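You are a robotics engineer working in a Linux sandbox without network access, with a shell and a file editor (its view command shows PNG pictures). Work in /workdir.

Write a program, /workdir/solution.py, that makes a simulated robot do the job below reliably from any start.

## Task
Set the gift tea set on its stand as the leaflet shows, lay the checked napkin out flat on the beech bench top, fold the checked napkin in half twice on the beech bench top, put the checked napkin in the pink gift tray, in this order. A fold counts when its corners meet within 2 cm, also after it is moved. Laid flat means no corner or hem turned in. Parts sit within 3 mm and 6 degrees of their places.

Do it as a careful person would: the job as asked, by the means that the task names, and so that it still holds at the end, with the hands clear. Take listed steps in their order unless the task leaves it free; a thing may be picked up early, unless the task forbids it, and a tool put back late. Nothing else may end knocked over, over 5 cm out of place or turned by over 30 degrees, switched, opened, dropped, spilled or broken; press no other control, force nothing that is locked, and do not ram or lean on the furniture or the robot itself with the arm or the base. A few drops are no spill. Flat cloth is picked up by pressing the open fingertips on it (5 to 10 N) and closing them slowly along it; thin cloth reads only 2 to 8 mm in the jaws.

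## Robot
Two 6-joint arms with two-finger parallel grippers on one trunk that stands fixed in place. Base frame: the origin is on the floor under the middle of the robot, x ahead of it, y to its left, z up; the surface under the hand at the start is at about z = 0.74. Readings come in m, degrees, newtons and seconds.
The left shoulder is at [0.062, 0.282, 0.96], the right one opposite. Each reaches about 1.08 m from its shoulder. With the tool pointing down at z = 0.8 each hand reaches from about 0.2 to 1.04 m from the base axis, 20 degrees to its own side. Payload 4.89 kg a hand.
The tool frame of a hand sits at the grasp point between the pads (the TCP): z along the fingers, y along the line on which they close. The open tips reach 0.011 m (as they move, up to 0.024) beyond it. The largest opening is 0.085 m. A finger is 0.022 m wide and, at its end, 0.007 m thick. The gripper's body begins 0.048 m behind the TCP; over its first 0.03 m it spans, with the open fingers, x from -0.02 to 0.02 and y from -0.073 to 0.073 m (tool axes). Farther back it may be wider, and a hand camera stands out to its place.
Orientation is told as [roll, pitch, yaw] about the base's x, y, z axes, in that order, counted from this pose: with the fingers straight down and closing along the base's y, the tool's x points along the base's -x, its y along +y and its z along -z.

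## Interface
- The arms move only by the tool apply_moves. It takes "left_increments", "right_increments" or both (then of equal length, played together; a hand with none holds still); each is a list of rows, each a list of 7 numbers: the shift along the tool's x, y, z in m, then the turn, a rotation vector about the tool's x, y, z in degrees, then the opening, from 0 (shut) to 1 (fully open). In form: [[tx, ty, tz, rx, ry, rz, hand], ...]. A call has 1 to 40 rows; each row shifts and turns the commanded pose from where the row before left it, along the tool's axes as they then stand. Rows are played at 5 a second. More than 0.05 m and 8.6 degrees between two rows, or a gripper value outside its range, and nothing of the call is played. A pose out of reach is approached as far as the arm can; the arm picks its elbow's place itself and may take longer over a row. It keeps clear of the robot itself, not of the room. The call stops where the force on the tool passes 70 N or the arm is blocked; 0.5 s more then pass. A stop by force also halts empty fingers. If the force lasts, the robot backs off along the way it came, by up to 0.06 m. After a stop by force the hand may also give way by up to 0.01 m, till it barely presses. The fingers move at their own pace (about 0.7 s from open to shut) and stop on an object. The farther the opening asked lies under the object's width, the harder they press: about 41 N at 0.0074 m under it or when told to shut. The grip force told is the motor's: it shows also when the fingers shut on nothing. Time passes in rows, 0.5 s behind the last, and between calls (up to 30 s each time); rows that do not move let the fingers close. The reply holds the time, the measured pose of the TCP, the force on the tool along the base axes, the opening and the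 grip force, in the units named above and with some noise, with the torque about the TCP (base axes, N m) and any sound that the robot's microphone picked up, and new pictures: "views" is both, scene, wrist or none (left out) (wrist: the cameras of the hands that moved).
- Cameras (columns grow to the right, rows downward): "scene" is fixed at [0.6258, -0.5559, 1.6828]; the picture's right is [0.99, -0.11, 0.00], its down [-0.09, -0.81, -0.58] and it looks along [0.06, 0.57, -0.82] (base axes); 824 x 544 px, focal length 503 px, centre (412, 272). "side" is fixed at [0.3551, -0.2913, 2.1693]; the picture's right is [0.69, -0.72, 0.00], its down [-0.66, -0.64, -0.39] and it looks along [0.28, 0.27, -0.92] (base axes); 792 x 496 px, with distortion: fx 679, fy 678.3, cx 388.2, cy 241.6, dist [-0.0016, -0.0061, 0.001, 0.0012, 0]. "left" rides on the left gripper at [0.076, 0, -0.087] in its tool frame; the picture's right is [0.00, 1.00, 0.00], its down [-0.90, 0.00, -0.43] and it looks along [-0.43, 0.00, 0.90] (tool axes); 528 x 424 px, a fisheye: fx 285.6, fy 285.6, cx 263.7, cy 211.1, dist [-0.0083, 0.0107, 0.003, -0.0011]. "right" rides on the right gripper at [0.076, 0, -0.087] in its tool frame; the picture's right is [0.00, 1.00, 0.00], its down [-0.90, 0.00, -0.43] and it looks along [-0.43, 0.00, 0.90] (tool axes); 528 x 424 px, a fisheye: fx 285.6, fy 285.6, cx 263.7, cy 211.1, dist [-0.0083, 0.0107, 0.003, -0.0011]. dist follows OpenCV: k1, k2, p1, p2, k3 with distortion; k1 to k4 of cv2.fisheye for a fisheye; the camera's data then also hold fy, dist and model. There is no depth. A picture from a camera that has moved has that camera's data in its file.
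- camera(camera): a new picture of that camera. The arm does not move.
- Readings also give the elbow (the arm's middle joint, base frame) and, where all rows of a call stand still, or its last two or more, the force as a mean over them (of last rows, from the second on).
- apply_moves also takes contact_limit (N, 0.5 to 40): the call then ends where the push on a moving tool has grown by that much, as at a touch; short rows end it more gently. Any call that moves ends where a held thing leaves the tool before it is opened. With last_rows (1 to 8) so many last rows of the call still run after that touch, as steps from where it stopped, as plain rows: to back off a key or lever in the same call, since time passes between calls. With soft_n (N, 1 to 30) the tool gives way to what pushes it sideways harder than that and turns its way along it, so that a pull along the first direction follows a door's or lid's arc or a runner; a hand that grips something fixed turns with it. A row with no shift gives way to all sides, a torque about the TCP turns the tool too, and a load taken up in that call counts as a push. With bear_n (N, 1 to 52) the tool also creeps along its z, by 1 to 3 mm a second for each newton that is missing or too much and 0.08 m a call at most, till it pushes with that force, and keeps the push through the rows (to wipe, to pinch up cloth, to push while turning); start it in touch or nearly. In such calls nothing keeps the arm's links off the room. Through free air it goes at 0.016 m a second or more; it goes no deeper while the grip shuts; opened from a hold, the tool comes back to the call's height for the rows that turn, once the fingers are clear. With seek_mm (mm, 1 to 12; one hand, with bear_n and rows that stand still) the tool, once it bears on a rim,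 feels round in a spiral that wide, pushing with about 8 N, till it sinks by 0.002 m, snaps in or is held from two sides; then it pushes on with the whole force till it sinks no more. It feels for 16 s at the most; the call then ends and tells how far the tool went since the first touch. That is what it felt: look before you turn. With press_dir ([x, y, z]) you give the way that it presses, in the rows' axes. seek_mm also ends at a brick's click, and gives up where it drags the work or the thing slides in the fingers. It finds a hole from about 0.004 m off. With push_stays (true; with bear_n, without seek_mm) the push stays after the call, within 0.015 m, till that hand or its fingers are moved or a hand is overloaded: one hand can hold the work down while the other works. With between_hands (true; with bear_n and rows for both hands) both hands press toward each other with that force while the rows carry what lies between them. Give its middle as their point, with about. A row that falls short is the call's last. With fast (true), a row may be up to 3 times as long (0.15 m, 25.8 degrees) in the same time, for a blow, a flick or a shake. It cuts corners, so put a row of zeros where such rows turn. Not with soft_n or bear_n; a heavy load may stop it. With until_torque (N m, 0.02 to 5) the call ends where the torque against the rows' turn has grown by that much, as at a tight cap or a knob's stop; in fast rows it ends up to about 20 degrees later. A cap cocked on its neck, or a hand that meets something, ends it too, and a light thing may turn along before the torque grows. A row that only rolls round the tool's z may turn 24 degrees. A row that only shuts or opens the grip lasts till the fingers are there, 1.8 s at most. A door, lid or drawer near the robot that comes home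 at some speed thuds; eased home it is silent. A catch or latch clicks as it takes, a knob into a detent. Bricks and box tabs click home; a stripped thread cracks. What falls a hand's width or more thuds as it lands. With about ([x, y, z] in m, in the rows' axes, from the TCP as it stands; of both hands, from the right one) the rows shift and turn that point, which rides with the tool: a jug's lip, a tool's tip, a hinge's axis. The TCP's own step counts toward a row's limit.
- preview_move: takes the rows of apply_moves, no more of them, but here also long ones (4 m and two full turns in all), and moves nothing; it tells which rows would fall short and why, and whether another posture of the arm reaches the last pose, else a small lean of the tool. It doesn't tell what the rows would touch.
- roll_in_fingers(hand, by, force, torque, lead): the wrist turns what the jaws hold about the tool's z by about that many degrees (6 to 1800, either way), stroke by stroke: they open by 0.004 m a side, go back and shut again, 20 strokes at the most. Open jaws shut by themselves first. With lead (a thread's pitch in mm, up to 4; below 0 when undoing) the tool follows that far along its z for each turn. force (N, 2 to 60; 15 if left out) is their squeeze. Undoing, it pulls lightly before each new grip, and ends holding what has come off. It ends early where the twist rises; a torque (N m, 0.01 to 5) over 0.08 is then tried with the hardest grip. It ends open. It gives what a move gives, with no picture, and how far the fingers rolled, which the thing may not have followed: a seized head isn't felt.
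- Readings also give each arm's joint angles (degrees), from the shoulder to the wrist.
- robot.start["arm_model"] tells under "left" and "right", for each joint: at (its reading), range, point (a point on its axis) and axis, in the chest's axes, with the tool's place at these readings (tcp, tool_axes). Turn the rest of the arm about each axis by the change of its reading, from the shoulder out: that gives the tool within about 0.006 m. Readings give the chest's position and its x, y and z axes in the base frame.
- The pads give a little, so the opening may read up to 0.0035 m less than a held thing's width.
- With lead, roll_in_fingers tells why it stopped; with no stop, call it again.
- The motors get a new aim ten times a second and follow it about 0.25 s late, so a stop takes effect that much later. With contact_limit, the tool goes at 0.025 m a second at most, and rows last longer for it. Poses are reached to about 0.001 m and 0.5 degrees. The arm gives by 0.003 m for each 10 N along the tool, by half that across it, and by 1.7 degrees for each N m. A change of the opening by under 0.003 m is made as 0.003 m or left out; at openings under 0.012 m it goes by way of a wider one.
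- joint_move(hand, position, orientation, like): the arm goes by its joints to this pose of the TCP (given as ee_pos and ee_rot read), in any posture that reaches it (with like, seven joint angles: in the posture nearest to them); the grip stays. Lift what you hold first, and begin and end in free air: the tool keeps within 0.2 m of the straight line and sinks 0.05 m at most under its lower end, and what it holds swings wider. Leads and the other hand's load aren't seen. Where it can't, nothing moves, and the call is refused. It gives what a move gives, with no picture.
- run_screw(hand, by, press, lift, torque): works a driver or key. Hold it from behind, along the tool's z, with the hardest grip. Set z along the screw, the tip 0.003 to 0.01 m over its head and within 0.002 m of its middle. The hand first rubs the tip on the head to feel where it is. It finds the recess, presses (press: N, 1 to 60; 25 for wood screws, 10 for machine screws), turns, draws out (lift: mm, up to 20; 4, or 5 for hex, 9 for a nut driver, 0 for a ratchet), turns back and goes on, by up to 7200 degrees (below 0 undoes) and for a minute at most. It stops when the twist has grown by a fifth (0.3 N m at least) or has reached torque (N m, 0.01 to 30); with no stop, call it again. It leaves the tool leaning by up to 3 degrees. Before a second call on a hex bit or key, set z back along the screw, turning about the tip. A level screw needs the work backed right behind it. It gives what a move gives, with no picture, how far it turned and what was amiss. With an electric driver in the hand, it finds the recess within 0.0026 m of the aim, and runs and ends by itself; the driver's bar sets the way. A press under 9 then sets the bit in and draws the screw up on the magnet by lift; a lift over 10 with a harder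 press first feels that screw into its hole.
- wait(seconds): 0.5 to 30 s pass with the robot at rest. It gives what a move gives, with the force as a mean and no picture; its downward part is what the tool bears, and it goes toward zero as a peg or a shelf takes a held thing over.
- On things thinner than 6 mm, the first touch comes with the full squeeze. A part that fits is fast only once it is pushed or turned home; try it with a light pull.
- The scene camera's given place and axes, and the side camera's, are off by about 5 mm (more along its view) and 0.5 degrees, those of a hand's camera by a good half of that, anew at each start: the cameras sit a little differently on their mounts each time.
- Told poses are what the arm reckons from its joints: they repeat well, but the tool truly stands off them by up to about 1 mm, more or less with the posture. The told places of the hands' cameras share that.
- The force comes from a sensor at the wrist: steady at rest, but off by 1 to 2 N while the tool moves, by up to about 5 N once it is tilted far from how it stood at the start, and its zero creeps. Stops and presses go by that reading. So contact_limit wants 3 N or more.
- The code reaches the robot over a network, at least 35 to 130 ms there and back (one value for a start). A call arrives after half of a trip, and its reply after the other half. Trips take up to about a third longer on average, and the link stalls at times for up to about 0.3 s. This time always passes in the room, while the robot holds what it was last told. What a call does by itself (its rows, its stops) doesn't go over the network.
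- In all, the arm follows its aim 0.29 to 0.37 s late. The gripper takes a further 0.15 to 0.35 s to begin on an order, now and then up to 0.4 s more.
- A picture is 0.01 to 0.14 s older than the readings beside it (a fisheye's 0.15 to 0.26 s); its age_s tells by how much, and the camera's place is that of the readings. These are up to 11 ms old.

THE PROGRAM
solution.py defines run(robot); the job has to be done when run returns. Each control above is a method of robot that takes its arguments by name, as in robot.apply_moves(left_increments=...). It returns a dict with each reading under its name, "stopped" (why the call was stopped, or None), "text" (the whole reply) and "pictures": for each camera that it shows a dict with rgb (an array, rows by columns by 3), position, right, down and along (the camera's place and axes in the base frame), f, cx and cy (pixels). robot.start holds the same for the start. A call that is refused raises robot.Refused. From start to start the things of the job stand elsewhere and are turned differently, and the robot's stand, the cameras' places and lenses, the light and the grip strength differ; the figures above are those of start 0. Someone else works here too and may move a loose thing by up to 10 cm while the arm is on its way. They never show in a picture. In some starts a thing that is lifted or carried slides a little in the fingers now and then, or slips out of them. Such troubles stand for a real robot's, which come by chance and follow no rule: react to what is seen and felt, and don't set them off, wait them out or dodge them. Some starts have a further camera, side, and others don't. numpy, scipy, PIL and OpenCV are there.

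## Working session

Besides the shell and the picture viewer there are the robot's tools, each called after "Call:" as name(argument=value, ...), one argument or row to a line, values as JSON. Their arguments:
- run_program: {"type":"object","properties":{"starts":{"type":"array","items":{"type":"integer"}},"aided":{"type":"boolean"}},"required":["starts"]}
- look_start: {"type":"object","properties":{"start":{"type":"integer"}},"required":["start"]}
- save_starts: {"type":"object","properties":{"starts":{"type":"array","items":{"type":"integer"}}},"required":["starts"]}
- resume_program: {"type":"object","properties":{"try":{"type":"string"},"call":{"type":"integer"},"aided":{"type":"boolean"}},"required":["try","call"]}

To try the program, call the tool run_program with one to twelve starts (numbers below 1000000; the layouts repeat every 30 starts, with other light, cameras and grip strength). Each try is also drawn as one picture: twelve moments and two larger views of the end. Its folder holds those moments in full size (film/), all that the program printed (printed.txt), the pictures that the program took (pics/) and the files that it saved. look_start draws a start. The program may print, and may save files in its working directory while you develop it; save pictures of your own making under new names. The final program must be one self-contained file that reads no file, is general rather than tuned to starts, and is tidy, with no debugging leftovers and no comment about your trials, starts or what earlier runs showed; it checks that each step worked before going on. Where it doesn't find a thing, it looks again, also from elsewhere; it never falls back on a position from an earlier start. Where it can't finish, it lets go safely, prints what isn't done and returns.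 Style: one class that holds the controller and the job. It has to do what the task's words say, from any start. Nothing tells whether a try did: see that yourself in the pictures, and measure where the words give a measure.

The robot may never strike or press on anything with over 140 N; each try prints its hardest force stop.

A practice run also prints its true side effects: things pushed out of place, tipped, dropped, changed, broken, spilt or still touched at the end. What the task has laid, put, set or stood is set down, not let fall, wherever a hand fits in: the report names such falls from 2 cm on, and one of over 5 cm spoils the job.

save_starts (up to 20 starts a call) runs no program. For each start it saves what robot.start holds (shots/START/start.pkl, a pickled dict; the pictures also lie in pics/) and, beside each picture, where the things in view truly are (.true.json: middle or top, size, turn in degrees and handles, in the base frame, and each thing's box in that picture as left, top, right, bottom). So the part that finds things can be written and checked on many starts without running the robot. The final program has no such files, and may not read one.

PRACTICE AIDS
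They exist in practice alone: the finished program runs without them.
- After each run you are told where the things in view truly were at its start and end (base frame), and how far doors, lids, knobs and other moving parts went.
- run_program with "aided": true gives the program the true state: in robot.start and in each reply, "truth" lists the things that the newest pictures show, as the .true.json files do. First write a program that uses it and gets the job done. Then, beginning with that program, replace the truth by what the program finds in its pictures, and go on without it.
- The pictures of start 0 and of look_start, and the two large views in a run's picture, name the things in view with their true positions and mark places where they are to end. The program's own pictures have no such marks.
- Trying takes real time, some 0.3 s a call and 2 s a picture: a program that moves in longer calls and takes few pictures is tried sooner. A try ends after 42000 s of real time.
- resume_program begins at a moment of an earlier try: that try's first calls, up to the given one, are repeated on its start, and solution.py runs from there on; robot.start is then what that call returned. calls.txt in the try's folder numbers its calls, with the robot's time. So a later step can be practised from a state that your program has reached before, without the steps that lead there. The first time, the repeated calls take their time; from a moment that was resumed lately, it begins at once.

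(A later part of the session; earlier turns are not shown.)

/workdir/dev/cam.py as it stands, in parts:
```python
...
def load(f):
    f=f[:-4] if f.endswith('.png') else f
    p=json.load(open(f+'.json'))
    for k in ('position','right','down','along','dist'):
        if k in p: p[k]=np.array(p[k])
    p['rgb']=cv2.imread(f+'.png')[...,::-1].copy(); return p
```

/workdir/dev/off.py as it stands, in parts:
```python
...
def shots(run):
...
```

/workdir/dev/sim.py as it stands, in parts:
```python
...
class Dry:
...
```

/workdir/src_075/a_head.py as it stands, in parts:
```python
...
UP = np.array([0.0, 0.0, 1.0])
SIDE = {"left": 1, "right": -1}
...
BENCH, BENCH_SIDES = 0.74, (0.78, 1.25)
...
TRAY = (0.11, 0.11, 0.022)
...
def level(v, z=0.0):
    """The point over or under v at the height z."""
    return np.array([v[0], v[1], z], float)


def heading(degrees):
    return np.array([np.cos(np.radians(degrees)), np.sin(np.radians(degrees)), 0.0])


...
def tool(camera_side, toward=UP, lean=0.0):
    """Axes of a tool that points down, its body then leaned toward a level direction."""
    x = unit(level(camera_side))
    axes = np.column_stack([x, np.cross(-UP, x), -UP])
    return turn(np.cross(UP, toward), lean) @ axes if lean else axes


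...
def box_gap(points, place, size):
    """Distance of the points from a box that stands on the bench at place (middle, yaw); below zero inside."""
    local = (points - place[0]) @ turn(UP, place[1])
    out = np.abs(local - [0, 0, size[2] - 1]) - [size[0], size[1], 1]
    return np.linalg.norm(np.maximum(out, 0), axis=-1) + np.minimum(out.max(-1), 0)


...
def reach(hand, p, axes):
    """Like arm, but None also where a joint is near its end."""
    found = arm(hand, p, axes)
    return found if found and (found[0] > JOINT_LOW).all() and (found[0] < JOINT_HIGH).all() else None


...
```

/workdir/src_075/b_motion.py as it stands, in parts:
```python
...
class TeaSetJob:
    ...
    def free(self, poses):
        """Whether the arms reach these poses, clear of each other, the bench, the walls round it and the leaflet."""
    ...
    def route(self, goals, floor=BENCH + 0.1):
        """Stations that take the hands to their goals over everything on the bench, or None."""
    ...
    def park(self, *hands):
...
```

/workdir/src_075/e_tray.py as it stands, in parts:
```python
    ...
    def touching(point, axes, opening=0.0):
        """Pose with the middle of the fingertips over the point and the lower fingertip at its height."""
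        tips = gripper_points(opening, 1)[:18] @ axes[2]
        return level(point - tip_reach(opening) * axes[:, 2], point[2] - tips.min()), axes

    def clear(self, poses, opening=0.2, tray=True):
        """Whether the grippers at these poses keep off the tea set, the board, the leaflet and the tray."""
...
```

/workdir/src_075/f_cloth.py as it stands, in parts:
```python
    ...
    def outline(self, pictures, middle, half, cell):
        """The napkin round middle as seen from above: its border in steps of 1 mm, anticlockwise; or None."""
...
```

```bash
cd /workdir && cat dev/t_aim.py && python3 dev/t_aim.py 075 2>&1 | cut -c1-220 | head -70; cat dev/log.py; cat dev/t_fetch.py
```

```text
# first fold: all relative to the expected tip; a along the fold's way, s outward
import sys,glob,re,ast,numpy as np
np.set_printoptions(precision=1,suppress=True,linewidth=200)
def arr(s): return np.array([float(x) for x in re.findall(r'-?\d+\.?\d*(?:e-?\d+)?',s)])
def cs(l): return np.array(ast.literal_eval(re.search(r'(\[\[.*\]\])',l)[1]),float)
R={'left':[],'right':[]}
for run in sys.argv[1:]:
  for d in sorted(glob.glob(f'/workdir/runs/{run}_start*')):
    L=open(d+'/log.txt').read().split('\n'); 
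    for i,l in enumerate(L):
        if re.search(r'#\d+ flat ',l):
            C=cs(L[i+1]); S={}; O={}; ok=''
            for m in L[i+2:]:
                if 'TROUBLE' in m or 'NAP before' in m: break
                w=m.split()
                if w[2]=='NAP': S[w[3]]=cs(m)
                if w[2]=='offset' and 'pinched' in S: O[w[3]]=arr(m.split(w[3])[1]).reshape(2,3)*[1000,1000,0]
                if w[2]=='aimed': ok=w[3][0]
                if w[2]=='plan': plan=dict((h,e) for h,_,e in ast.literal_eval(m[m.index('['):]))
            if 'settled' not in S: continue
            moved=sorted(np.argsort(-np.abs(S['released'][:,0]-C[:,0]))[:2],key=lambda a:-C[a,1])
            for h,a in zip(R,moved):
                if h not in O: R[h].append((d[-2:]+' none',None)); continue
                b=min(set(range(4))-set(moved),key=lambda b:abs(C[b,1]-C[a,1])); u=(C[b]-C[a])*[1,1,0]; u/=np.linalg.norm(u); v=np.cross([0,0,1],u); v*=np.sign(v@(C[b]-C.mean(0))); A=np.array([u,v,[0,0,1]]); o,t=O[h]; f=lambda q:'%3d,%3d,%2d'%tuple(q)
                aim=t+0.75*o*(ok=='T')*(np.linalg.norm(o)<28)
                row=[A@o]+[A@(X[b]-t) for X in (C,S['pinched'],S['aim'],S['landed'],S['released'])]+[A@(S[k][a]-aim) for k in ('landed','released','settled')]+[A@(S['settled'][a]-S['settled'][b])]
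                R[h].append(('%s %s %d seen %s | bot %s | top %s | err %s'%(d[-2:],ok,plan[h],f(row[0])[:-3],' >'.join(map(f,row[1:6])),' >'.join(map(f,row[6:9])),f(row[9])),row))
for h in R:
    print(h); print('\n'.join(r[0] for r in R[h])); X=np.array([r[1] for r in R[h] if r[1]]); print(np.round(np.median(X,0)).astype(int).tolist())
left
60 T 45 seen   5,  4 | bot   9,  3,11 >  0,  2,11 >  8,  3,10 > 11,  6,10 > 12,  7, 7 | top -22,-18,11 >-21,-15,14 >-21,-16,14 | err -22,-13, 8
60 T 45 seen   6,  0 | bot   9,  5, 1 >  5,  0, 1 >  8,  0, 1 > 11,  0, 1 > 11,  0, 1 | top -12,-10,23 >-10, -7, 2 >-12, -6, 2 | err -13, -4, 1
62 T 45 seen  -2,  2 | bot   5,  4, 1 > -4,  4, 1 > -2,  4, 1 > -1,  4, 1 >  0,  5, 1 | top -11,-13,23 > -8, -8,14 >-12,-10, 2 | err -10, -8, 1
65 T 47 seen  -1,  0 | bot   4,  1, 3 >  0,  0, 4 >  0, -1, 4 >  1,  0, 4 >  1,  0, 1 | top -14,-16,20 > -7,-10,10 >  0, -5, 7 | err   0, -3, 6
65 T 43 seen  -8,  4 | bot   3, -1,19 >  0, -5,18 >  1, -4,18 >  2, -3,19 >  7, -1, 6 | top -12,-17,23 > -8, -9,11 > -3, -5,12 | err -11,  2,10
66 T 25 seen   0, -1 | bot   6, -2, 1 >  2, -6, 1 >  7, -6, 1 >  7, -6, 1 >  8, -6, 1 | top -18,-20,12 >-15,-21, 8 >-12,-16,10 | err -15, -8, 9
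67 T 45 seen  -1, -3 | bot   5, -1, 1 >  0, -2, 1 >  0, -2, 1 >  0, -2, 1 >  0, -1, 1 | top -12,-18,19 >-10,-11,14 > -5, -7,14 | err  -4, -5,13
67 T 45 seen   0,  1 | bot   6,  4, 9 >  0,  4, 9 >  2,  4, 7 >  5,  3,10 >  6,  4, 9 | top -13, -9,24 >-10, -3,10 >-15, -8, 5 | err -21,-10, 3
68 T 47 seen  -3, -2 | bot   5, -1, 9 > -1,  0, 9 > -2, -1, 9 > -2,  0, 9 >  0,  1, 7 | top -20, -6,27 > -1,  2, 5 >  0,  0, 5 | err  -3,  0, 0
68 T 43 seen   9,  5 | bot  -3, -1,20 > -8, -2,20 > 14, -3,20 > 22, -4,20 > 22, -4,20 | top -15,-15,26 >-15,  0, 8 >-13,  5, 5 | err -35, 12,-8
68 T 47 seen  -1, -6 | bot   4, -3, 1 >  0, -6, 1 >  0, -6, 1 >  0, -6, 1 >  0, -6, 1 | top -13,-17,21 > -7, -8,13 > -1, -2, 9 | err   0,  1, 8
69 T 45 seen  -6, -2 | bot   1,  0, 4 > -4,  0, 4 > -5,  0, 4 > -5,  0, 5 > -5,  0, 5 | top -13,-15,20 > 16, -4, 1 > 17, -4, 1 | err  18, -6,-5
69 T 52 seen   1,  1 | bot   4,  2, 1 >  0,  0, 1 >  3,  1, 1 >  4,  2, 1 >  8,  1, 1 | top -13,-16,23 > -5, -5,11 > -5, -7,11 | err  -7, -4,10
72 T 47 seen  -5, -3 | bot   3, -2, 6 > -2, -2, 6 > -4, -3, 6 > -5, -4,11 > -4, -3, 6 | top -19,-18,15 > -5,-10,22 >  0,  0, 9 | err   1,  2, 6
73 T 45 seen  -2,  1 | bot  11, -1, 1 > -1,  2, 1 > -2,  2, 1 >  6, -1, 1 >  7,  0, 1 | top -22,-13,15 >  1, -4, 9 >  2,  0, 1 | err  -1,  1, 0
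73 T 45 seen   2, -2 | bot   9, -1, 1 >  3, -2, 1 >  4, -2, 1 >  3, -1, 1 >  4,  0, 1 | top -13,-13,20 >  1,  3, 5 > -1,  1, 5 | err  -2,  5, 4
74 T 32 seen   5,  4 | bot   1,  2, 4 > -2,  4, 4 >  5,  4, 4 >  5,  4, 4 >  6,  4, 2 | top -16,-21,14 >-16,-15,17 > -3, -1,13 | err  -4,  0,12
74 T 35 seen   1,  5 | bot   6,  6, 4 >  1,  6, 4 >  2,  6, 4 >  5,  7, 4 >  6,  7, 4 | top -14,-17,20 >-13, -8,16 > -9, -6,13 | err  -8, -3,11
75 T 47 seen  -4,  2 | bot   7,  4, 8 > -1,  3, 8 > -2,  2, 8 > -2,  2, 8 > -2,  3, 6 | top -20,-16,17 >  1, -4, 9 > -1, -5, 6 | err   3, -2, 2
75 T 45 seen  -4,  2 | bot   5,  5, 1 > -3,  4, 1 > -5,  4, 1 > -3,  4, 1 > -1,  4, 1 | top -11, -9,24 > -6, -1,14 >  1,  9, 3 | err  -7,  1, 2
76 T 35 seen  -1,  4 | bot   9,  7, 2 > -1,  6, 2 > -1,  6, 1 >  4,  6, 2 >  4,  6, 1 | top -20,-15,15 >  3,  3, 8 >  0,  4, 3 | err   0,  6, 2
76 T 35 seen -12,-10 | bot  -4, -2,11 >-13,  0,11 >-18,  0,11 >-30, -5,16 >-29, -5,15 | top -18,-16,17 >-55, -4, 5 >-51,-28, 6 | err -38, -4,-7
[[-1, 1, 0], [6, 1, 4], [-1, 1, 4], [1, 0, 4], [3, 0, 4], [5, 1, 2], [-15, -17, 20], [-8, -6, 10], [-3, -5, 6], [-6, -3, 4]]
right
60 T 45 seen  -3, -3 | bot   6,  0, 1 >  0, -1, 1 > -2, -2, 1 > -4, -4, 1 > -3, -4, 1 | top -18,-20,13 > -1, -2,13 > -1,  3, 6 | err   2,  7, 5
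60 T 45 seen  -4, -4 | bot   0, -8, 9 > -5, -6, 9 > -5, -6, 9 > -5, -7, 9 > -5, -6, 9 | top -15,-17,16 > -8,  0, 5 >-10,  3, 2 | err -11,  2,-5
62 T 35 seen  -3, -4 | bot   1,  1,13 > -5,  1,12 > -5,  1,12 > -7,  2,13 > -2,  3, 6 | top -16,-11,27 >  0,  2, 6 >  1,  2, 2 | err   3,  2, 0
65 T 45 seen  -5, -5 | bot   3, -3, 8 > -3, -2, 9 > -3, -2, 8 > -3, -3,10 > -1,  0, 5 | top -12,-16,19 >  1, -2, 4 >  0, -1, 3 | err   1, -1, 0
65 T 45 seen  -3, -3 | bot   2, -2,10 > -3,  0,10 > -4,  0,10 > -4,  0,10 > -2,  0, 9 | top -13, -9,24 >  8,  4, 9 >  8,  3, 1 | err   8,  0,-1
66 T 32 seen  -8, -3 | bot   1, -4, 1 > -7,  0, 1 > -8, -1, 1 >-11,  0, 1 >-10, -1, 1 | top -11,-17,21 > -1, -4,22 >  0,  0, 6 | err   3, -2, 5
67 T 45 seen  -2, -2 | bot   3, -4, 1 > -2, -3, 1 >  0, -3, 1 > -1, -3, 1 >  0, -2, 1 | top -10,-17,21 >  3,  0, 6 >  0,  0, 1 | err   0,  3, 0
67 T 45 seen  -5, -6 | bot  -2,  1,13 > -8,  1,12 > -8,  1,12 > -8,  0,12 > -7,  0,12 | top  -6,-16,23 >  4,  3,14 >  4,  4, 3 | err  13,  0, 1
68 T 45 seen   6,  0 | bot   5,  3, 6 >  0,  2, 6 >  7,  2, 6 >  7,  2, 5 >  7,  2, 5 | top -14,-13,20 >-10, -5,14 > -4, -2,12 | err  -3,  0,10
68 T 45 seen  -9,-15 | bot   1, -3,16 > -5, -3,15 >-12, -4,16 >-13, -5,18 >-12, -5,18 | top -16,-16,16 > -3, -1,18 > -2,  0, 4 | err   0, -9,-2
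68 T 47 seen  -6, -2 | bot   0, -2, 1 > -6,  0, 1 > -6,  0, 1 > -6,  0, 1 > -5,  0, 1 | top -19,-19,16 > -2, -1,14 > -5,  0, 8 | err   0,  0, 7
69 T 47 seen  -2, -1 | bot   1,  0, 7 > -2,  0, 7 >  0,  0, 7 >  0,  0, 7 >  0,  0, 7 | top -16,-18,21 > -3, -9,16 >  5, -2,10 | err   5,  0, 7
69 T 47 seen  -3, -2 | bot   2,  0, 1 > -2,  1, 1 > -4,  1, 1 > -3, -1, 1 > -2,  0, 1 | top -18,-10,22 >  2,  1, 6 >  0, -1, 1 | err   1, -1, 0
72 T 47 seen   2, -1 | bot   4,  0, 2 >  0,  0, 2 >  4,  0, 2 >  4,  0, 2 >  4,  0, 2 | top -14,-15,23 > -7, -7,10 > -7, -7, 2 | err  -8, -7, 1
73 T 45 seen   1, -4 | bot   5,  1, 4 > -1, -2, 4 >  4, -3, 4 >  5, -1, 4 >  5, -1, 3 | top -21,-18,11 >-15,-13,16 >  0, -2, 3 | err   0, -1, 0
73 T 45 seen   5,  2 | bot  11,  4, 4 >  5,  4, 4 >  6,  3, 4 >  7,  3, 4 >  7,  3, 6 | top -19,-18,13 >-17,-15,17 > -4, -8, 8 | err  -2, -6, 5
74 T 47 seen -10,-10 | bot   0, -5, 1 > -6, -6, 1 >-11, -7, 1 >-11, -7, 1 >-11, -6, 1 | top -18, -7,23 >  4,  2, 7 >  5, -1, 1 | err   8,  0,-1
74 T 47 seen  -5, -6 | bot   1, -5, 5 > -4, -6, 5 > -4, -5, 5 > -4, -6, 5 > -4, -5, 5 | top -18,-18,16 >  0, -8,20 > -1, -7,23 | err   1, -5,16
75 T 52 seen   3,  3 | bot  11,  0, 2 >  5,  2, 2 >  7,  2, 1 >  9,  1, 1 >  9,  1, 1 | top -12,-10,31 >  2, -5, 2 >  1, -5, 2 | err   0,  0, 1
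75 T 43 seen  -9, -8 | bot  -6, -4, 8 >-14, -3, 8 >-13, -3, 8 >-11, -2, 8 >-12, -1, 8 | top -11,-18,31 >  5, -3, 4 >  2,-13,12 | err   8, -6, 2
76 T 35 seen  -4, -2 | bot   5,  0, 1 > -3,  0, 1 > -3,  0, 1 > -3,  0, 1 > -3,  0, 1 | top -10,-15,28 >  4, -3, 1 >  3, -3, 1 | err   6, -2, 0
76 T 20 seen   1, -3 | bot   0,  0, 1 > -5, -3, 1 >  4, -3, 1 >  8, -1, 1 >  9, -2, 1 | top -17,-17,12 >-14,-26, 2 > 17,-10, 1 | err -19,-26, 0
[[-4, -3, 0], [2, -1, 4], [-4, 0, 4], [-4, -1, 4], [-4, -1, 4], [-3, -1, 4], [-16, -17, 21], [-1, -3, 10], [0, -2, 3], [1, -1, 0]]


import pickle, time, traceback, base64, sys
class Proxy:
    def __init__(s,robot,job): s.r=robot; s.j=job; s.n=0; s.start=robot.start; s.Refused=robot.Refused; s.states={}
    def __getattr__(s,name):
        f=getattr(s.r,name)
        def call(**k):
            s.states[s.n]=pickle.dumps({a:v for a,v in s.j.__dict__.items() if a not in('robot','reading','shots','truth','seen_truth','lines')})
            r=f(**k); s.n+=1; return r
        return call
class Dev(TeaSetJob):
    def __init__(self, robot):
        super().__init__(Proxy(robot,self)); self.shots=[]; self.tag=''; self.truth={}; self.note(robot.start); self.lines=open('log.txt','w')
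        if STATE:
            n,st=pickle.loads(base64.b64decode(STATE)); self.__dict__.update(st); self.robot.n=n
            if 'left_ee_pos' not in self.reading: self.reading=robot.wait(seconds=0.5); self.robot.n+=1
            self.opening={h:float(min(1,self.width(h)/JAWS)) if self.width(h)>0.004 else 0.0 for h in SIDE}
    def note(self,r):
        T={}
        for t in r.get('truth') or []: T.setdefault(t['name'],[]).append(t)
        for k,v in T.items():
            if k!='gift teacup' or len(v)>=len(self.truth.get(k,[])): self.truth[k]=v
        self.seen_truth=T
    def log(self,*a):
        with np.printoptions(precision=4,suppress=True,legacy='1.25'): print(self.reading['time_s'],'#%d'%self.robot.n,' '.join(str(x) for x in a).replace('array','').replace('\n',''),file=self.lines,flush=True)
    def shoot(self,hand):
        r=self.robot.camera(camera=hand); self.note(r); raw=dict(r['pictures'][hand])
        self.shots.append(dict(hand=hand,raw={**raw,'rgb':cv2.imencode('.png',raw['rgb'])[1]},tag=self.tag,truth=self.seen_truth,mount=self.mount[hand],balance=self.balance[hand],call=self.robot.n,reading={k:v for k,v in self.reading.items() if k not in('pictures','truth','text','arm_model')}))
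        f=sys._getframe(1); names=[]
        while f and len(names)<4: names.append(f.f_code.co_name); f=f.f_back
        self.shots[-1]['by']=names
        nap=self.seen_truth.get('checked napkin')
        self.log('shot',len(self.shots)-1,hand,'/'.join(names[:3]),([[round(1000*o[0]),round(1000*o[1]),round(1000*o[2]-740)] for o in nap[0]['own_corners']],nap[0]['lies_open']) if nap and self.tag=='cloth' else '')
        return self.develop(hand,raw)
    def told(self,kind,pose):
        c=pose[0]+pose[1]@{'pot':[0.0041,0,0.0235],'lid':[0,0,0.013],'cup':[0.0017,0,0.0115]}[kind]
        out='at %s tilt %.1f yaw %.1f'%((1000*c).round(1),angle(pose[1][:,2],UP),bearing_of(pose[1][:,0]))
        T=self.seen_truth.get({'pot':'gift teapot','lid':'coiled teapot lid','cup':'gift teacup'}[kind])
        if T:
            t=min(T,key=lambda t:np.linalg.norm(t['centre']-c)); out+=' ERR %s true tilt %d yaw %d'%((1000*(c-t['centre'])).round(1),t['tilt'],t['yaw'])
        return out
    def nap(self,label):
        self.note(self.robot.camera(camera='scene')); nap=self.seen_truth.get('checked napkin')
        if nap:
            C=np.array(nap[0]['own_corners']); D=sorted(round(1000*np.linalg.norm(a-b)) for a,b in itertools.combinations(C,2))
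            self.log('NAP',label,[[round(1000*o[0]),round(1000*o[1]),round(1000*o[2]-740)] for o in C],D,nap[0]['lies_open'])
            if getattr(self,'frame',None):
                o,u,v=self.frame; o=C.mean(0) if label in('pinched','drawn','loaded','end') else o
                self.log('REL',label,' '.join('%d,%d,%d'%(1000*(c-o)@u,1000*(c-o)@v,1000*c[2]-740) for c in C),'max',max([d for d in D if d<100] or [0]),'top',round(1000*nap[0]['top_z']-740))
    def finish(self):
        self.robot.states[self.robot.n]=pickle.dumps({a:v for a,v in self.__dict__.items() if a not in('robot','reading','shots','truth','seen_truth','lines')})
        pickle.dump(self.shots,open('shots.pkl','wb')); pickle.dump(self.robot.states,open('states.pkl','wb'))
def run(robot):
    j=Dev(robot)
    try: main(j)
    except Exception as e: print(repr(e)[:200]); j.log(traceback.format_exc())
    j.finish()
exec(open('dev/t_way.py').read().split('def true_leaf')[0])
def f(n):
    j=layout(n); out=[]; t=time.time(); F,R=j.front,j.right_edge; j.make_room()
    for c in (j.tray[0],np.array([F+0.1,R+0.05,BENCH]),np.array([F+0.05,j.lane,BENCH])):
        g=np.arange(-0.07,0.07,0.00125); inner=np.array([c+[u,v,0.002] for u in g for v in g]); e=np.arange(-.075,.075,.001)
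        border=np.array([c+turn(UP,a)@[0.075,v,0.002] for a in (0,90,180,270) for v in e])
        try: j.fetch({'inner':inner,'border':border}); l=[a for a in j.L if a[0]=='fetch'][-1]; out.append('%s %s'%((l[1]-c).round(3)[:2],l[2:]))
        except Trouble as e: out.append('!! '+str(e))
    c=np.array([F+0.2,j.lane,BENCH]); P=np.array([c+0.148*np.array([u,v,0]) for u,v in ((-1,1),(-1,-1),(1,-1),(1,1))])
    grips={h:(j.corner_of(P,i),j.pinch_ways(h,j.corner_of(P,i))[0]) for h,i in (('left',3),('right',2))}
    pl=j.plan_spread(grips,{'left':heading(-90),'right':heading(90)}); out.append(str(pl and np.round(pl[2],3)))
    if pl: out.append('F%s'%(round(j.cost) if j.plan_fold(np.roll(P+[pl[2][4],0,0],-2,0)) else '-'))
    return '%2d F%.2f %s %.0fs'%(n,F,' | '.join(out),time.time()-t)
if __name__=='__main__':
  with Pool(2) as pool:
    for l in pool.imap(f,range(30)): print(l)
```

```bash
cd /workdir && grep -n -E "TROUBLE|fetch|in tray|folded" runs/075_start65/log.txt | cut -c1-200 | tail -40; grep -n -E "TROUBLE|fetch|in tray|folded" runs/075_start72/log.txt | cut -c1-200 | tail -20; cat dev/state.py | head -40
```

```text
178:693.2 #341 folded (([0.144 , 0.1442, 0.1616, 0.1571]), ([0.0024, 0.0007, 0.0069, 0.0153]), ([0.0039, 0.0039, 0.0039, 0.0039]))
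179:693.2 #341 TROUBLE step 3 Trouble("the napkin's edges do not meet")
180:695.1 #343 shot 73 right look/see_napkin/see_folded ([[481, -248, 11], [472, -219, 12], [483, -255, 5], [481, -251, 5]], 0.26)
181:695.1 #343 folded (([0.1434, 0.1452, 0.1621, 0.1557]), ([0.002 , 0.0014, 0.007 , 0.0152]), ([0.0042, 0.0042, 0.0042, 0.0042]))
182:695.1 #343 TROUBLE step 3 Trouble("the napkin's edges do not meet")
195:738.9 #366 fetch [ 0.996 -0.334  0.742] 20 right 180
248:980.2 #478 shot 99 right look/see_napkin/see_folded ([[535, 142, 6], [526, -139, 9], [518, -140, 9], [556, 134, 11]], 0.49)
249:980.2 #478 folded (([0.2977, 0.1463, 0.2939, 0.1426]), ([0.0063, 0.0011, 0.0062, 0.0043]), ([0.0034, 0.0034, 0.0034, 0.0034]))
251:1008.2 #490 shot 100 left look/see_napkin/see_folded ([[540, 138, 2], [527, -139, 2], [518, -139, 1], [552, 139, 12]], 0.5)
252:1011.2 #492 shot 101 left look/see_closely/see_folded ([[540, 138, 2], [527, -139, 2], [518, -139, 1], [552, 139, 12]], 0.5)
253:1014.5 #494 shot 102 left look/see_closely/see_folded ([[540, 138, 2], [527, -139, 2], [518, -139, 1], [552, 139, 12]], 0.5)
254:1014.5 #494 folded (([0.2969, 0.1456, 0.2932, 0.149 ]), ([0.0068, 0.0013, 0.0121, 0.0077]), ([0.0049, 0.0049, 0.0049, 0.0049]))
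255:1021.9 #497 shot 103 right look/see_napkin/see_folded ([[540, 138, 2], [527, -139, 2], [518, -139, 1], [552, 139, 12]], 0.5)
256:1021.9 #497 folded (([0.2988, 0.1451, 0.2938, 0.146 ]), ([0.0053, 0.0007, 0.0123, 0.0082]), ([0.0038, 0.0038, 0.0038, 0.0038]))
260:1038.7 #504 shot 104 right look/see_napkin/see_folded ([[530, -174, 2], [536, -453, -4], [528, -453, -6], [542, -173, 12]], 0.5)
261:1041.5 #506 shot 105 right look/see_closely/see_folded ([[530, -174, 2], [536, -453, -4], [528, -453, -6], [542, -173, 12]], 0.5)
262:1044.5 #508 shot 106 right look/see_closely/see_folded ([[530, -174, 2], [536, -453, -4], [528, -453, -6], [542, -173, 12]], 0.5)
263:1044.5 #508 folded (([0.2601, 0.1464, 0.2649, 0.1453]), ([0.0013, 0.0011, 0.0118, 0.0002]), ([0.0019, 0.0019, 0.0019, 0.0019]))
274:1067.8 #519 shot 107 right look/see_napkin/see_folded ([[530, -174, 2], [545, -183, 3], [561, -174, 12], [542, -173, 12]], 0.25)
275:1067.8 #519 folded (([0.1442, 0.1446, 0.1507, 0.1493]), ([0.0028, 0.0021, 0.013 , 0.0024]), ([0.0015, 0.0015, 0.0015, 0.0015]))
278:1079.9 #526 shot 108 right look/see_napkin/see_folded ([[530, -174, 2], [545, -185, 3], [560, -173, 12], [542, -173, 12]], 0.25)
279:1079.9 #526 folded (([0.1458, 0.1444, 0.15  , 0.1487]), ([0.003 , 0.0011, 0.0126, 0.0017]), ([0.0019, 0.0019, 0.0019, 0.0019]))
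280:1081.7 #528 shot 109 right look/see_napkin/see_folded ([[530, -174, 2], [545, -185, 3], [560, -173, 12], [542, -173, 12]], 0.25)
281:1081.7 #528 folded (([0.147 , 0.1448, 0.1488, 0.1483]), ([0.0026, 0.0007, 0.012 , 0.002 ]), ([0.0012, 0.0012, 0.0012, 0.0012]))
285:1096.9 #535 shot 110 right look/see_napkin/see_folded ([[472, -325, 2], [486, -336, 3], [502, -324, 12], [484, -324, 11]], 0.26)
286:1096.9 #535 folded (([0.1063, 0.1439, 0.1136, 0.1502]), ([0.0004, 0.001 , 0.0103, 0.0039]), ([0.0011, 0.0011, 0.0011, 0.0011]))
295:1127.5 #549 shot 113 right look/see_napkin/see_folded ([[472, -325, 2], [486, -336, 3], [502, -324, 12], [484, -324, 11]], 0.26)
296:1127.5 #549 folded (([0.1085, 0.1444, 0.1148, 0.1491]), ([0.0001, 0.0019, 0.0103, 0.0039]), ([0.0011, 0.0011, 0.0011, 0.0011]))
307:1151.5 #560 shot 114 right look/see_napkin/see_folded ([[479, -240, 5], [471, -208, 14], [500, -244, 5], [483, -246, 5]], 0.26)
308:1151.5 #560 folded (([0.1452, 0.1405, 0.1618, 0.1638]), ([0.0034, 0.0005, 0.0012, 0.026 ]), ([0.0046, 0.0046, 0.0046, 0.0046]))
309:1151.5 #560 TROUBLE step 3 Trouble("the napkin's edges do not meet")
322:1196.7 #583 TROUBLE Trouble('the napkin is out of reach')
325:1204.5 #586 TROUBLE Trouble('the napkin is out of reach')
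328:1212.4 #589 TROUBLE Trouble('the napkin is out of reach')
331:1220.1 #592 TROUBLE Trouble('the napkin is out of reach')
334:1227.9 #595 TROUBLE Trouble('the napkin is out of reach')
337:1235.7 #598 TROUBLE Trouble('the napkin is out of reach')
340:1243.6 #601 TROUBLE Trouble('the napkin is out of reach')
343:1251.5 #604 TROUBLE Trouble('the napkin is out of reach')
346:1259.3 #607 TROUBLE Trouble('the napkin is out of reach')
113:466.7 #225 shot 48 right look/see_napkin/see_folded ([[483, -219, 3], [492, -222, 10], [482, -217, 12], [484, -221, 2]], 0.25)
114:466.7 #225 folded (([0.1493, 0.1473, 0.1448, 0.1512]), ([0.002 , 0.0023, 0.0087, 0.0032]), ([0.0017, 0.0017, 0.0017, 0.0017]))
118:482.1 #232 shot 49 right look/see_napkin/see_folded ([[472, -377, 3], [481, -380, 10], [471, -375, 12], [473, -379, 2]], 0.25)
119:482.1 #232 folded (([0.1067, 0.1458, 0.1082, 0.1499]), ([0.0005, 0.0045, 0.0072, 0.0041]), ([0.0012, 0.0012, 0.0012, 0.0012]))
128:517.2 #246 shot 52 right look/see_napkin/see_folded ([[472, -377, 3], [481, -380, 10], [471, -375, 12], [473, -379, 2]], 0.25)
129:517.2 #246 folded (([0.1073, 0.1461, 0.1079, 0.1506]), ([0.0004, 0.0047, 0.0076, 0.0038]), ([0.0013, 0.0013, 0.0013, 0.0013]))
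140:541.5 #257 shot 53 right look/see_napkin/see_folded ([[474, -286, 11], [471, -285, 5], [471, -283, 5], [476, -283, 11]], 0.26)
141:541.5 #257 folded (([0.163 , 0.1484, 0.1529, 0.1568]), ([0.0108, 0.001 , 0.0038, 0.0109]), ([0.0124, 0.0124, 0.0124, 0.0124]))
142:541.5 #257 TROUBLE step 3 Trouble("the napkin's edges do not meet")
143:547.5 #261 shot 54 right look/see_napkin/see_folded ([[474, -286, 11], [471, -285, 5], [471, -283, 5], [476, -283, 11]], 0.26)
144:547.5 #261 folded (([0.1611, 0.154 , 0.1585, 0.1534]), ([0.0069, 0.0033, 0.0039, 0.0061]), ([0.0016, 0.0016, 0.0016, 0.0016]))
148:547.5 #262 TROUBLE step 3 Trouble('the arm does not reach to slide the napkin')
162:601.5 #287 fetch [ 1.0178 -0.3366  0.742 ] 20 right 180
171:655.1 #305 TROUBLE Trouble('no second corner is in reach')
184:708.9 #323 TROUBLE Trouble('a pinch came up empty')
198:773.5 #352 TROUBLE Trouble('the left hand fell short of its place')
202:793.9 #360 fetch [ 0.7417 -0.2491  0.742 ] 0 right 180
224:926.5 #417 TROUBLE Trouble('no second corner is in reach')
284:1272.2 #567 TROUBLE Trouble('no second corner is in reach')
305:1388.4 #616 TROUBLE Trouble('no second corner is in reach')
import sys,os,pickle,base64
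if len(sys.argv)<3: print('STATE=None'); sys.exit()
run,n=sys.argv[1],int(sys.argv[2])
f=f'/workdir/runs/{run}/states.pkl'
if os.path.exists(f): st=pickle.loads(pickle.load(open(f,'rb'))[n])
else:
    exec(open('/workdir/dev/off.py').read())
    j,P=shots(run); j.balance_colours(P[:4]); [j.calibrate([p for p in P[:4] if p['hand']==h]) for h in SIDE]; j.read_bench(P[:4])
    j.slide_tray=lambda m,y: setattr(j,'tray',(m,y)); j.make_room(); j.tag='cloth'; j.napkin=np.array([j.front+0.2,j.lane,BENCH])
    st={a:v for a,v in j.__dict__.items() if a not in('robot','reading','slide_tray')}
print('STATE=%r'%base64.b64encode(pickle.dumps((n,st))).decode())
```

```bash
cd /workdir && sed -n 307,326p runs/075_start65/log.txt | cut -c1-260; cat dev/sim.py | head -60; cat dev/off.py
```

```text
1151.5 #560 shot 114 right look/see_napkin/see_folded ([[479, -240, 5], [471, -208, 14], [500, -244, 5], [483, -246, 5]], 0.26)
1151.5 #560 folded (([0.1452, 0.1405, 0.1618, 0.1638]), ([0.0034, 0.0005, 0.0012, 0.026 ]), ([0.0046, 0.0046, 0.0046, 0.0046]))
1151.5 #560 TROUBLE step 3 Trouble("the napkin's edges do not meet")
1153.5 #562 shot 115 right look/see_napkin/make_room ([[479, -240, 5], [471, -208, 14], [500, -244, 5], [483, -246, 5]], 0.26)
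1155.7 #564 shot 116 right look/see_tray/slide_tray ([[479, -240, 5], [471, -208, 14], [500, -244, 5], [483, -246, 5]], 0.26)
1155.7 #565 preview 3 8 [11] every row is in reach
1155.7 #565 tray way 180 -90 [(([ 0.5425, -0.1802,  0.74  ]), -2.2025985717773438), (([ 0.8337, -0.3176,  0.74  ]), -31.101299285888672), (([ 1.005, -0.295,  0.74 ]), 0.0)]
1167.0 #568 tray grip 0.0041 20.8
1182.3 #573 shot 117 right look/see_tray/slide_tray ([[946, -356, 5], [936, -324, 14], [967, -359, 5], [950, -362, 5]], 0.26)
1186.1 #575 shot 118 right look/see_napkin/lay_out ([[946, -356, 5], [936, -324, 14], [967, -359, 5], [950, -362, 5]], 0.26)
1188.5 #577 shot 119 left overview/see_napkin/lay_out ([[946, -356, 5], [936, -324, 14], [967, -359, 5], [950, -362, 5]], 0.26)
1188.5 #578 shot 120 right overview/see_napkin/lay_out ([[946, -356, 5], [936, -324, 14], [967, -359, 5], [950, -362, 5]], 0.26)
1191.3 #580 shot 121 left overview/see_napkin/lay_out ([[946, -356, 5], [936, -324, 14], [967, -359, 5], [950, -362, 5]], 0.26)
1191.3 #581 shot 122 right overview/see_napkin/lay_out ([[946, -356, 5], [936, -324, 14], [967, -359, 5], [950, -362, 5]], 0.26)
1191.3 #581 area 0.266 (([0.0006, 0.008 , 0.019 , 0.0051]), 0.0048, ([0.1502, 0.1552, 0.1713, 0.1476]))
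1196.7 #583 TROUBLE Trouble('the napkin is out of reach')
1200.9 #585 shot 123 right look/see_napkin/lay_out ([[946, -356, 5], [936, -324, 14], [967, -359, 5], [950, -362, 5]], 0.26)
1200.9 #585 area 0.264 (([0.0021, 0.0062, 0.0226, 0.0026]), 0.0054, ([0.1479, 0.1617, 0.1671, 0.1455]))
1204.5 #586 TROUBLE Trouble('the napkin is out of reach')
1208.6 #588 shot 124 right look/see_napkin/lay_out ([[946, -356, 5], [936, -324, 14], [967, -359, 5], [950, -362, 5]], 0.26)
# kinematic dry run: a robot that only moves, and shows the saved pictures of a run
exec(open('dev/off.py').read())
class Dry:
    class Refused(Exception): pass
    def __init__(s,reading): s.start=dict(reading); s.r=dict(reading); s.r['stopped']=None; s.r['text']=''
    def preview_move(s,**k): return {'text':'every row is in reach'}
    def camera(s,camera): return {'pictures':{camera:None}}
    def apply_moves(s,**k):
        for h in SIDE:
            if h+'_increments' in k:
                p=np.array(s.r[h+'_ee_pos']); A=Rotation.from_euler('xyz',s.r[h+'_ee_rot'],degrees=True).as_matrix()@np.diag([-1.,1,-1])
                for row in k[h+'_increments']:
                    assert np.linalg.norm(row[:3])<=0.05 and np.linalg.norm(row[3:6])<=8.6
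                    p=p+A@row[:3]; A=A@Rotation.from_rotvec(row[3:6],degrees=True).as_matrix()
                    if not arm(h,p,A): print('UNREACH',h,p)
                s.r[h+'_ee_pos']=p; s.r[h+'_ee_rot']=Rotation.from_matrix(A@np.diag([-1.,1,-1])).as_euler('xyz',degrees=True); s.r[h+'_opening']=max(0.002,row[6]*0.085)
        return dict(s.r)
import pickle,sys,glob,json
src=''.join(open(f).read() for f in sorted(glob.glob('/workdir/src/[a-y]_*.py')))
exec(compile(src,'all','exec'))
class Fake:
    def __init__(s,start): s.start=start
def job(i): return TeaSetJob(Fake(pickle.load(open(f'/workdir/shots/{i}/start.pkl','rb'))))
def save(name,ims,cols):
    ims=[np.clip(i,0,255).astype(np.uint8) if i.ndim==3 else np.dstack([np.clip(i,0,255).astype(np.uint8)]*3) for i in ims]
    h=max(i.shape[0] for i in ims); w=max(i.shape[1] for i in ims); W=np.zeros((h*((len(ims)+cols-1)//cols),w*cols,3),np.uint8)
    for k,i in enumerate(ims): W[k//cols*h:k//cols*h+i.shape[0],k%cols*w:k%cols*w+i.shape[1]]=i
    cv2.imwrite('/workdir/v/'+name+'.png',W[...,::-1])
def shots(run):
    S=pickle.load(open(f'/workdir/runs/{run}/shots.pkl','rb')); j=TeaSetJob(Fake(S[0]['reading'])); out=[]
    for s in S:
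        j.reading=s['reading']; j.mount[s['hand']]=s['mount'] if not isinstance(s['mount'],tuple) else j.mount[s['hand']]; j.balance[s['hand']]=s.get('balance',np.ones(3,np.float32)); raw={**s['raw'],'rgb':cv2.imdecode(s['raw']['rgb'],1)}
        p=j.develop(s['hand'],raw); p.update(tag=s['tag'],truth=s['truth'],by=s.get('by'),reading=s['reading']); p['told']=np.array(raw['position']); out.append(p)
        if len(out)==4 and isinstance(s['mount'],tuple):
            for h in SIDE:
                if [q for q in out if q['hand']==h]: j.calibrate([q for q in out if q['hand']==h])
    return j,out
R21=['021_start%d'%i for i in (0,3,4,7,8,11,19,24,25,22)]
def target(p,D=0.165): t,A=p['tool']; return t+A@(CAMERA+D*np.array([-0.259,0,0.966]))
def crop(p,c,r=50,s=2):
    u,v=project(p,np.array(c,float)); return cv2.resize(cv2.getRectSubPix(p['rgb'],(2*r,2*r),(float(u),float(v))),None,fx=s,fy=s,interpolation=cv2.INTER_CUBIC)
```

```bash
cd /workdir && cat > dev/t_f65.py <<'E'
exec(open('dev/sim.py').read())
import traceback
run='075_start65'
j,P=shots(run); st=pickle.loads(pickle.load(open(f'runs/{run}/states.pkl','rb'))[585]); j.__dict__.update(st)
j.log=lambda *a: print(*a); j.nap=lambda *a:None
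p=P[123]; j.reading=p['reading']; j.robot=Dry(p['reading'])
view=j.outline([p],j.napkin,0.36,0.00125); print(view['middle'],view['area'],j.tray,j.front,j.right_edge,j.leaflet,j.stand,j.board)
points = view["inner"][::40]
room = np.minimum(np.linalg.norm(points[:, None] - view["border"][::4], axis=-1).min(1),np.abs(box_gap(points - UP / 2, j.tray, TRAY)))
j.park(*SIDE)
for point, hand, lean, bearing in itertools.product(points[np.argsort(0.1 * points[:, 0] - room)[:60:30]], ("right", "left"), (0, 20, 35), (180, 0)):
    above, down = (j.touching(level(point, BENCH + z), tool(heading(bearing), heading(180), lean), 0.5) for z in (0.05, 0.0))
    print(point.round(3),hand,lean,bearing,bool(reach(hand,*above)),bool(reach(hand,*down)),j.free({hand:down}),j.clear({hand: down}, 0.5, tray=False),bool(j.route({hand: above})))
E
OMP_NUM_THREADS=1 python3 dev/t_f65.py
```

```text
[ 1.01878398 -0.28746147  0.74      ] 0.023821875000000003 (array([ 1.006, -0.294,  0.74 ]), 0.0) 0.4400000000000002 -0.4299999999999997 (array([0.93199998, 0.068     , 0.74      ]), array([ 0.97439118, -0.22485958,  0.        ]), np.float64(0.2999250206339901)) (array([0.557, 0.319, 0.74 ]), 87.0) (array([0.714, 0.294, 0.74 ]), 90.0)
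[ 1.015 -0.289  0.742] right 0 180 False False False False False
[ 1.015 -0.289  0.742] right 0 0 False False False False False
[ 1.015 -0.289  0.742] right 20 180 True True False False False
[ 1.015 -0.289  0.742] right 20 0 False False False False False
[ 1.015 -0.289  0.742] right 35 180 True True False False False
[ 1.015 -0.289  0.742] right 35 0 False False False False False
[ 1.015 -0.289  0.742] left 0 180 False False False False False
[ 1.015 -0.289  0.742] left 0 0 False False False False False
[ 1.015 -0.289  0.742] left 20 180 False False False False False
[ 1.015 -0.289  0.742] left 20 0 False False False False False
[ 1.015 -0.289  0.742] left 35 180 False False False False False
[ 1.015 -0.289  0.742] left 35 0 False False False False False
[ 1.028 -0.309  0.742] right 0 180 False False False False False
[ 1.028 -0.309  0.742] right 0 0 False False False False False
[ 1.028 -0.309  0.742] right 20 180 True True True False True
[ 1.028 -0.309  0.742] right 20 0 False False False False False
[ 1.028 -0.309  0.742] right 35 180 True True True False True
[ 1.028 -0.309  0.742] right 35 0 False False False False False
[ 1.028 -0.309  0.742] left 0 180 False False False False False
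[ 1.028 -0.309  0.742] left 0 0 False False False False False
[ 1.028 -0.309  0.742] left 20 180 False False False False False
[ 1.028 -0.309  0.742] left 20 0 False False False False False
[ 1.028 -0.309  0.742] left 35 180 False False False False False
[ 1.028 -0.309  0.742] left 35 0 False False False False False
```

```bash
cd /workdir && for r in 074 075; do for f in runs/${r}_start*/log.txt; do grep -E "REL (slid|released2|smoothed|loaded)|REL before" $f | awk -v n=$(echo $f | sed 's/.*start//;s/\/.*//') '{ $1="";$2="";$3=""; a[$4]=$0; if($4=="loaded") print n, a["before"], "|", a["released2"], "|", a["smoothed"], "|", $0 }' | sed -E 's/ top [0-9]+//g; s/  +/ /g; s/(before|released2|smoothed|loaded) //g'; done; echo; done
```

```text
61 -285,6,-1 -6,10,4 -9,3,1 -286,2,-10 max 10 | -5,9,7 -4,9,6 -9,2,1 -8,1,14 max 13 | -5,8,6 -4,8,6 -9,2,1 -9,0,13 max 12 | 1,0,6 -3,2,5 0,0,18 1,-2,5 max 14
63 -10,7,4 -287,9,-2 -280,5,7 -4,24,8 max 18 | -10,7,4 -11,11,12 -7,11,5 -3,24,8 max 18 | -10,6,5 -11,9,12 -8,10,6 -2,24,8 max 19 | 3,-3,6 0,-4,5 1,0,7 -6,8,5 max 16
64 -289,1,2 -282,3,0 -1,17,1 -7,8,1 max 11 | 2,17,7 -18,7,13 -2,16,1 -9,6,1 max 24 | 3,15,6 -17,7,10 -2,16,1 -10,5,1 max 23 | -7,0,7 7,-3,5 0,4,14 1,-1,15 max 15
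71 -1,11,6 -284,2,-6 -286,-4,3 -7,8,11 max 12 | -2,9,3 -3,9,12 4,8,5 -6,6,11 max 13 | -2,10,3 -2,9,11 5,8,5 -5,5,10 max 12 | 0,3,10 3,-1,5 -4,-1,8 2,-1,8 max 9
77 -6,7,1 -11,5,6 -292,6,-9 -285,2,-2 max 11 | -5,6,1 -10,3,8 1,15,14 -16,5,4 max 23 | -5,5,1 -10,3,8 1,14,15 -16,4,4 max 23 | -2,3,12 -10,2,6 -16,6,5 29,-12,10 max 49
77 -290,12,-1 -283,0,-4 -7,4,6 -9,14,2 max 14 | -3,17,8 -9,4,11 -6,2,3 -8,13,1 max 16 | -3,17,8 -9,4,11 -6,1,3 -8,12,1 max 17 | 0,3,5 1,-6,5 0,-7,12 -1,11,10 max 19
78 -288,8,-1 -289,5,10 -10,2,5 -3,21,1 max 21 | -13,10,16 -8,4,4 -10,1,4 -4,20,1 max 20 | -11,9,15 -6,3,3 -9,1,3 -4,20,1 max 20 | 2,-1,5 0,-5,5 0,-6,7 -3,13,15 max 22
85 -288,6,-6 -293,22,-8 -12,12,1 -10,13,1 max 17 | -8,9,17 -6,22,17 -13,12,1 -8,12,1 max 20 | -7,8,13 -5,21,13 -13,12,1 -5,8,1 max 18 | 0,-2,5 -1,13,4 4,-3,11 -2,-6,10 max 21
86 -290,11,-3 -287,1,1 -8,5,1 -9,11,1 max 11 | -10,9,13 -6,0,8 -9,4,1 -10,10,1 max 13 | -9,8,10 -6,0,3 -9,4,1 -9,10,1 max 11 | 3,-1,5 -1,-5,11 0,0,12 0,6,12 max 12
89 -4,12,1 -9,5,1 -289,-6,0 -285,0,-2 max 9 | -5,12,1 -7,6,1 -2,5,12 -7,10,11 max 13 | -4,11,1 -6,5,1 -2,5,6 -7,10,8 max 9 | 0,0,11 0,-1,10 -1,0,9 1,2,5 max 7

60 -9,4,7 -285,12,-1 -293,9,3 -23,27,14 max 28 | -9,3,3 -11,3,6 0,3,1 -27,30,2 max 38 | -9,3,3 -11,3,6 0,2,2 -27,30,2 max 39 | -7,-6,8 0,-5,5 -9,-8,8 15,20,6 max 37
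60 -286,13,-3 -284,2,4 0,6,1 -7,19,2 max 15 | -2,19,9 -11,5,2 -1,5,1 -6,16,2 max 18 | -2,19,8 -11,5,2 -1,5,1 -6,15,2 max 18 | -3,9,5 4,-4,9 0,-10,9 -1,5,10 max 20
62 -4,6,1 -285,0,-2 -285,-4,-2 -13,16,2 max 13 | -4,5,1 -9,9,9 0,6,13 -11,12,1 max 17 | -4,6,1 -7,5,8 0,5,9 -12,12,1 max 17 | 1,0,19 0,0,5 -3,-2,5 3,1,16 max 15
65 -6,3,1 -291,7,2 -289,6,3 -10,3,7 max 7 | -8,4,1 -18,16,6 0,13,8 -11,3,8 max 18 | -8,4,1 -18,12,6 0,12,6 -10,3,8 max 19 | -4,1,11 23,-7,12 -11,3,5 -7,1,5 max 38
65 -9,4,2 -288,19,-4 -288,11,-6 -8,15,12 max 16 | -9,4,2 -18,19,3 -9,34,12 -8,15,12 max 33 | -9,4,2 -20,19,3 -8,33,12 -8,15,12 max 32 | -5,-4,5 25,-13,14 -8,17,5 -11,0,5 max 47
66 -287,3,1 -287,7,-5 -9,5,1 -21,21,10 max 22 | -7,5,16 -14,4,12 -10,5,1 -20,17,6 max 20 | -7,4,10 -14,3,8 -10,5,1 -18,16,3 max 18 | -4,-3,5 -1,-3,5 -2,-3,15 7,9,9 max 17
67 -287,6,-8 -285,7,-7 -7,5,1 -14,9,14 max 15 | -11,6,19 -20,9,22 -8,5,1 -9,7,4 max 25 | -10,6,18 -20,9,22 -8,5,1 -9,7,3 max 25 | -3,-1,5 0,-1,5 1,0,17 0,2,16 max 13
67 -283,-6,4 -17,22,4 -5,2,2 -284,7,1 max 23 | 1,13,15 -15,20,2 -5,1,1 -13,17,10 max 23 | 1,13,13 -14,19,2 -5,1,1 -10,12,11 max 20 | -17,8,5 -1,11,17 -1,-5,18 20,-13,5 max 45
68 -286,1,-7 -8,5,5 -6,7,5 -289,4,7 max 15 | -6,5,16 -8,3,1 -7,5,1 -3,9,9 max 15 | -5,2,10 -7,3,1 -6,4,1 -2,9,10 max 12 | 2,-3,5 -2,3,15 0,2,15 0,-2,5 max 13
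68 -8,3,1 -284,6,-9 -289,4,-1 -8,5,9 max 10 | -9,3,1 -5,6,16 4,11,1 -8,1,7 max 19 | -9,3,1 -6,6,16 4,9,1 -8,1,7 max 19 | 3,1,17 0,0,5 -5,0,7 1,0,7 max 13
69 -10,8,1 -287,7,9 -289,14,2 -4,27,6 max 21 | -11,8,1 -16,11,8 -12,17,15 -4,27,6 max 21 | -11,7,1 -15,10,4 -9,15,13 -3,25,4 max 20 | 2,-3,16 1,-3,5 3,-3,5 -6,11,9 max 20
69 -286,9,-5 -11,13,11 -6,6,1 -285,11,-7 max 13 | -4,8,15 -9,10,9 -6,5,1 -8,7,16 max 15 | -4,7,14 -8,9,9 -6,5,1 -8,6,14 max 13 | -1,-1,5 0,0,6 0,2,19 3,-2,5 max 15
72 -6,7,9 -285,10,-2 -289,4,-6 -9,8,3 max 8 | -6,5,4 -5,12,13 -5,5,16 -9,6,3 max 14 | -6,5,3 -9,14,10 -4,5,12 -8,6,2 max 12 | -1,1,11 0,-1,5 1,-2,5 1,2,11 max 8
73 -6,11,1 -286,0,2 -287,-1,-3 -8,10,1 max 5 | -4,9,1 -5,6,2 -6,3,8 -5,7,1 max 9 | -3,9,1 -5,4,1 -6,3,6 -5,7,1 max 8 | -3,4,14 1,-4,10 4,-4,7 -3,4,15 max 14
73 -292,8,0 -11,3,1 -10,7,2 -285,10,8 max 11 | -6,3,16 -14,1,1 -13,4,1 -13,20,3 max 23 | -7,2,11 -14,1,1 -12,4,1 -16,18,3 max 20 | -1,-5,6 -2,0,17 -1,0,14 6,7,9 max 16
74 -10,6,1 -287,23,-4 -283,15,-8 -12,10,13 max 13 | -12,6,1 -9,19,18 0,15,21 -13,8,10 max 25 | -12,6,1 -8,18,16 0,14,19 -12,7,10 max 23 | 2,-3,20 1,6,9 -4,0,5 1,-4,11 max 17
74 -6,5,2 -9,14,13 -289,0,7 -280,10,-3 max 17 | -8,5,3 -12,13,10 -6,3,3 -17,12,21 max 23 | -7,5,2 -12,13,8 -7,3,2 -16,11,18 max 20 | -3,-2,15 5,8,8 -2,-3,15 0,-1,12 max 16
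75 -9,4,7 -6,8,4 -285,4,-4 -285,6,-2 max 6 | -9,4,4 -7,8,1 -9,4,14 -5,10,13 max 14 | -9,4,4 -7,8,1 -8,2,8 -5,4,5 max 9 | 0,0,6 -2,6,8 5,-3,5 -2,-2,5 max 14
75 -11,5,1 -292,22,0 -287,8,8 -10,13,3 max 17 | -12,5,1 -15,14,12 -8,7,14 -10,13,1 max 15 | -12,5,1 -13,10,12 -8,5,11 -10,13,1 max 13 | 2,0,28 4,0,11 -5,-6,12 -1,6,20 max 19
76 -6,7,3 -12,7,1 -287,13,-9 -286,6,-8 max 7 | -7,5,6 -13,7,1 -9,7,13 -5,7,11 max 13 | -6,5,5 -13,7,1 -10,5,11 -5,4,9 max 11 | -4,2,7 -2,5,10 7,-4,5 0,-4,5 max 15
```

```bash
cd /workdir && printf 'def run(robot):\n    print("idle")\n' > solution.py
```

```text
(no output)
```

Call:
resume_program(
  try="075_start60",
  call=1,
  aided=true,
)

```text
start 60: the program ran to its end; ended at 2 s after 0 calls; force stops 0; side effects: none; picture: runs/076_start60/film.png
truly, at the start (base frame, m): tea set stand middle [0.565, 0.295, 0.747], turned -86.0 degrees; gift teapot middle [0.808, 0.176, 0.757], turned 9.0 degrees; coiled teapot lid middle [0.752, 0.293, 0.759], turned -90.0 degrees; gift teacup middle [0.756, 0.474, 0.756], turned 49.0 degrees; gift teacup middle [0.673, 0.412, 0.764], turned -32.0 degrees; gift teacup middle [0.68, 0.241, 0.764], turned -102.0 degrees; gift teacup middle [0.789, 0.417, 0.764], turned 83.0 degrees; checked napkin middle [0.654, 0.094, 0.761], its own corners [[0.59, 0.074, 0.74], [0.684, 0.013, 0.745], [0.765, 0.106, 0.741], [0.559, 0.181, 0.741]], 34% lying open; beech bench top top [0.83, 0.245, 0.74], turned -90.0 degrees; tray top [0.625, -0.258, 0.744], turned -87.0 degrees; board of tea things middle [0.72, 0.345, 0.746], turned -90.0 degrees; pink gift tray middle [0.625, -0.258, 0.751], turned -87.0 degrees
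truly, at the end (base frame, m): tea set stand middle [0.565, 0.295, 0.747], turned -86.0 degrees; gift teapot middle [0.808, 0.176, 0.757], turned 9.0 degrees; coiled teapot lid middle [0.752, 0.293, 0.759], turned -90.0 degrees; gift teacup middle [0.756, 0.474, 0.756], turned 49.0 degrees; gift teacup middle [0.673, 0.412, 0.764], turned -32.0 degrees; gift teacup middle [0.68, 0.241, 0.764], turned -102.0 degrees; gift teacup middle [0.789, 0.417, 0.764], turned 83.0 degrees; checked napkin middle [0.654, 0.094, 0.761], its own corners [[0.59, 0.074, 0.74], [0.684, 0.013, 0.745], [0.765, 0.106, 0.741], [0.559, 0.181, 0.741]], 34% lying open; beech bench top top [0.83, 0.245, 0.74], turned -90.0 degrees; tray top [0.625, -0.258, 0.744], turned -87.0 degrees; pink gift tray middle [0.625, -0.258, 0.751], turned -87.0 degrees; board of tea things middle [0.72, 0.345, 0.746], turned -90.0 degrees
idle
```

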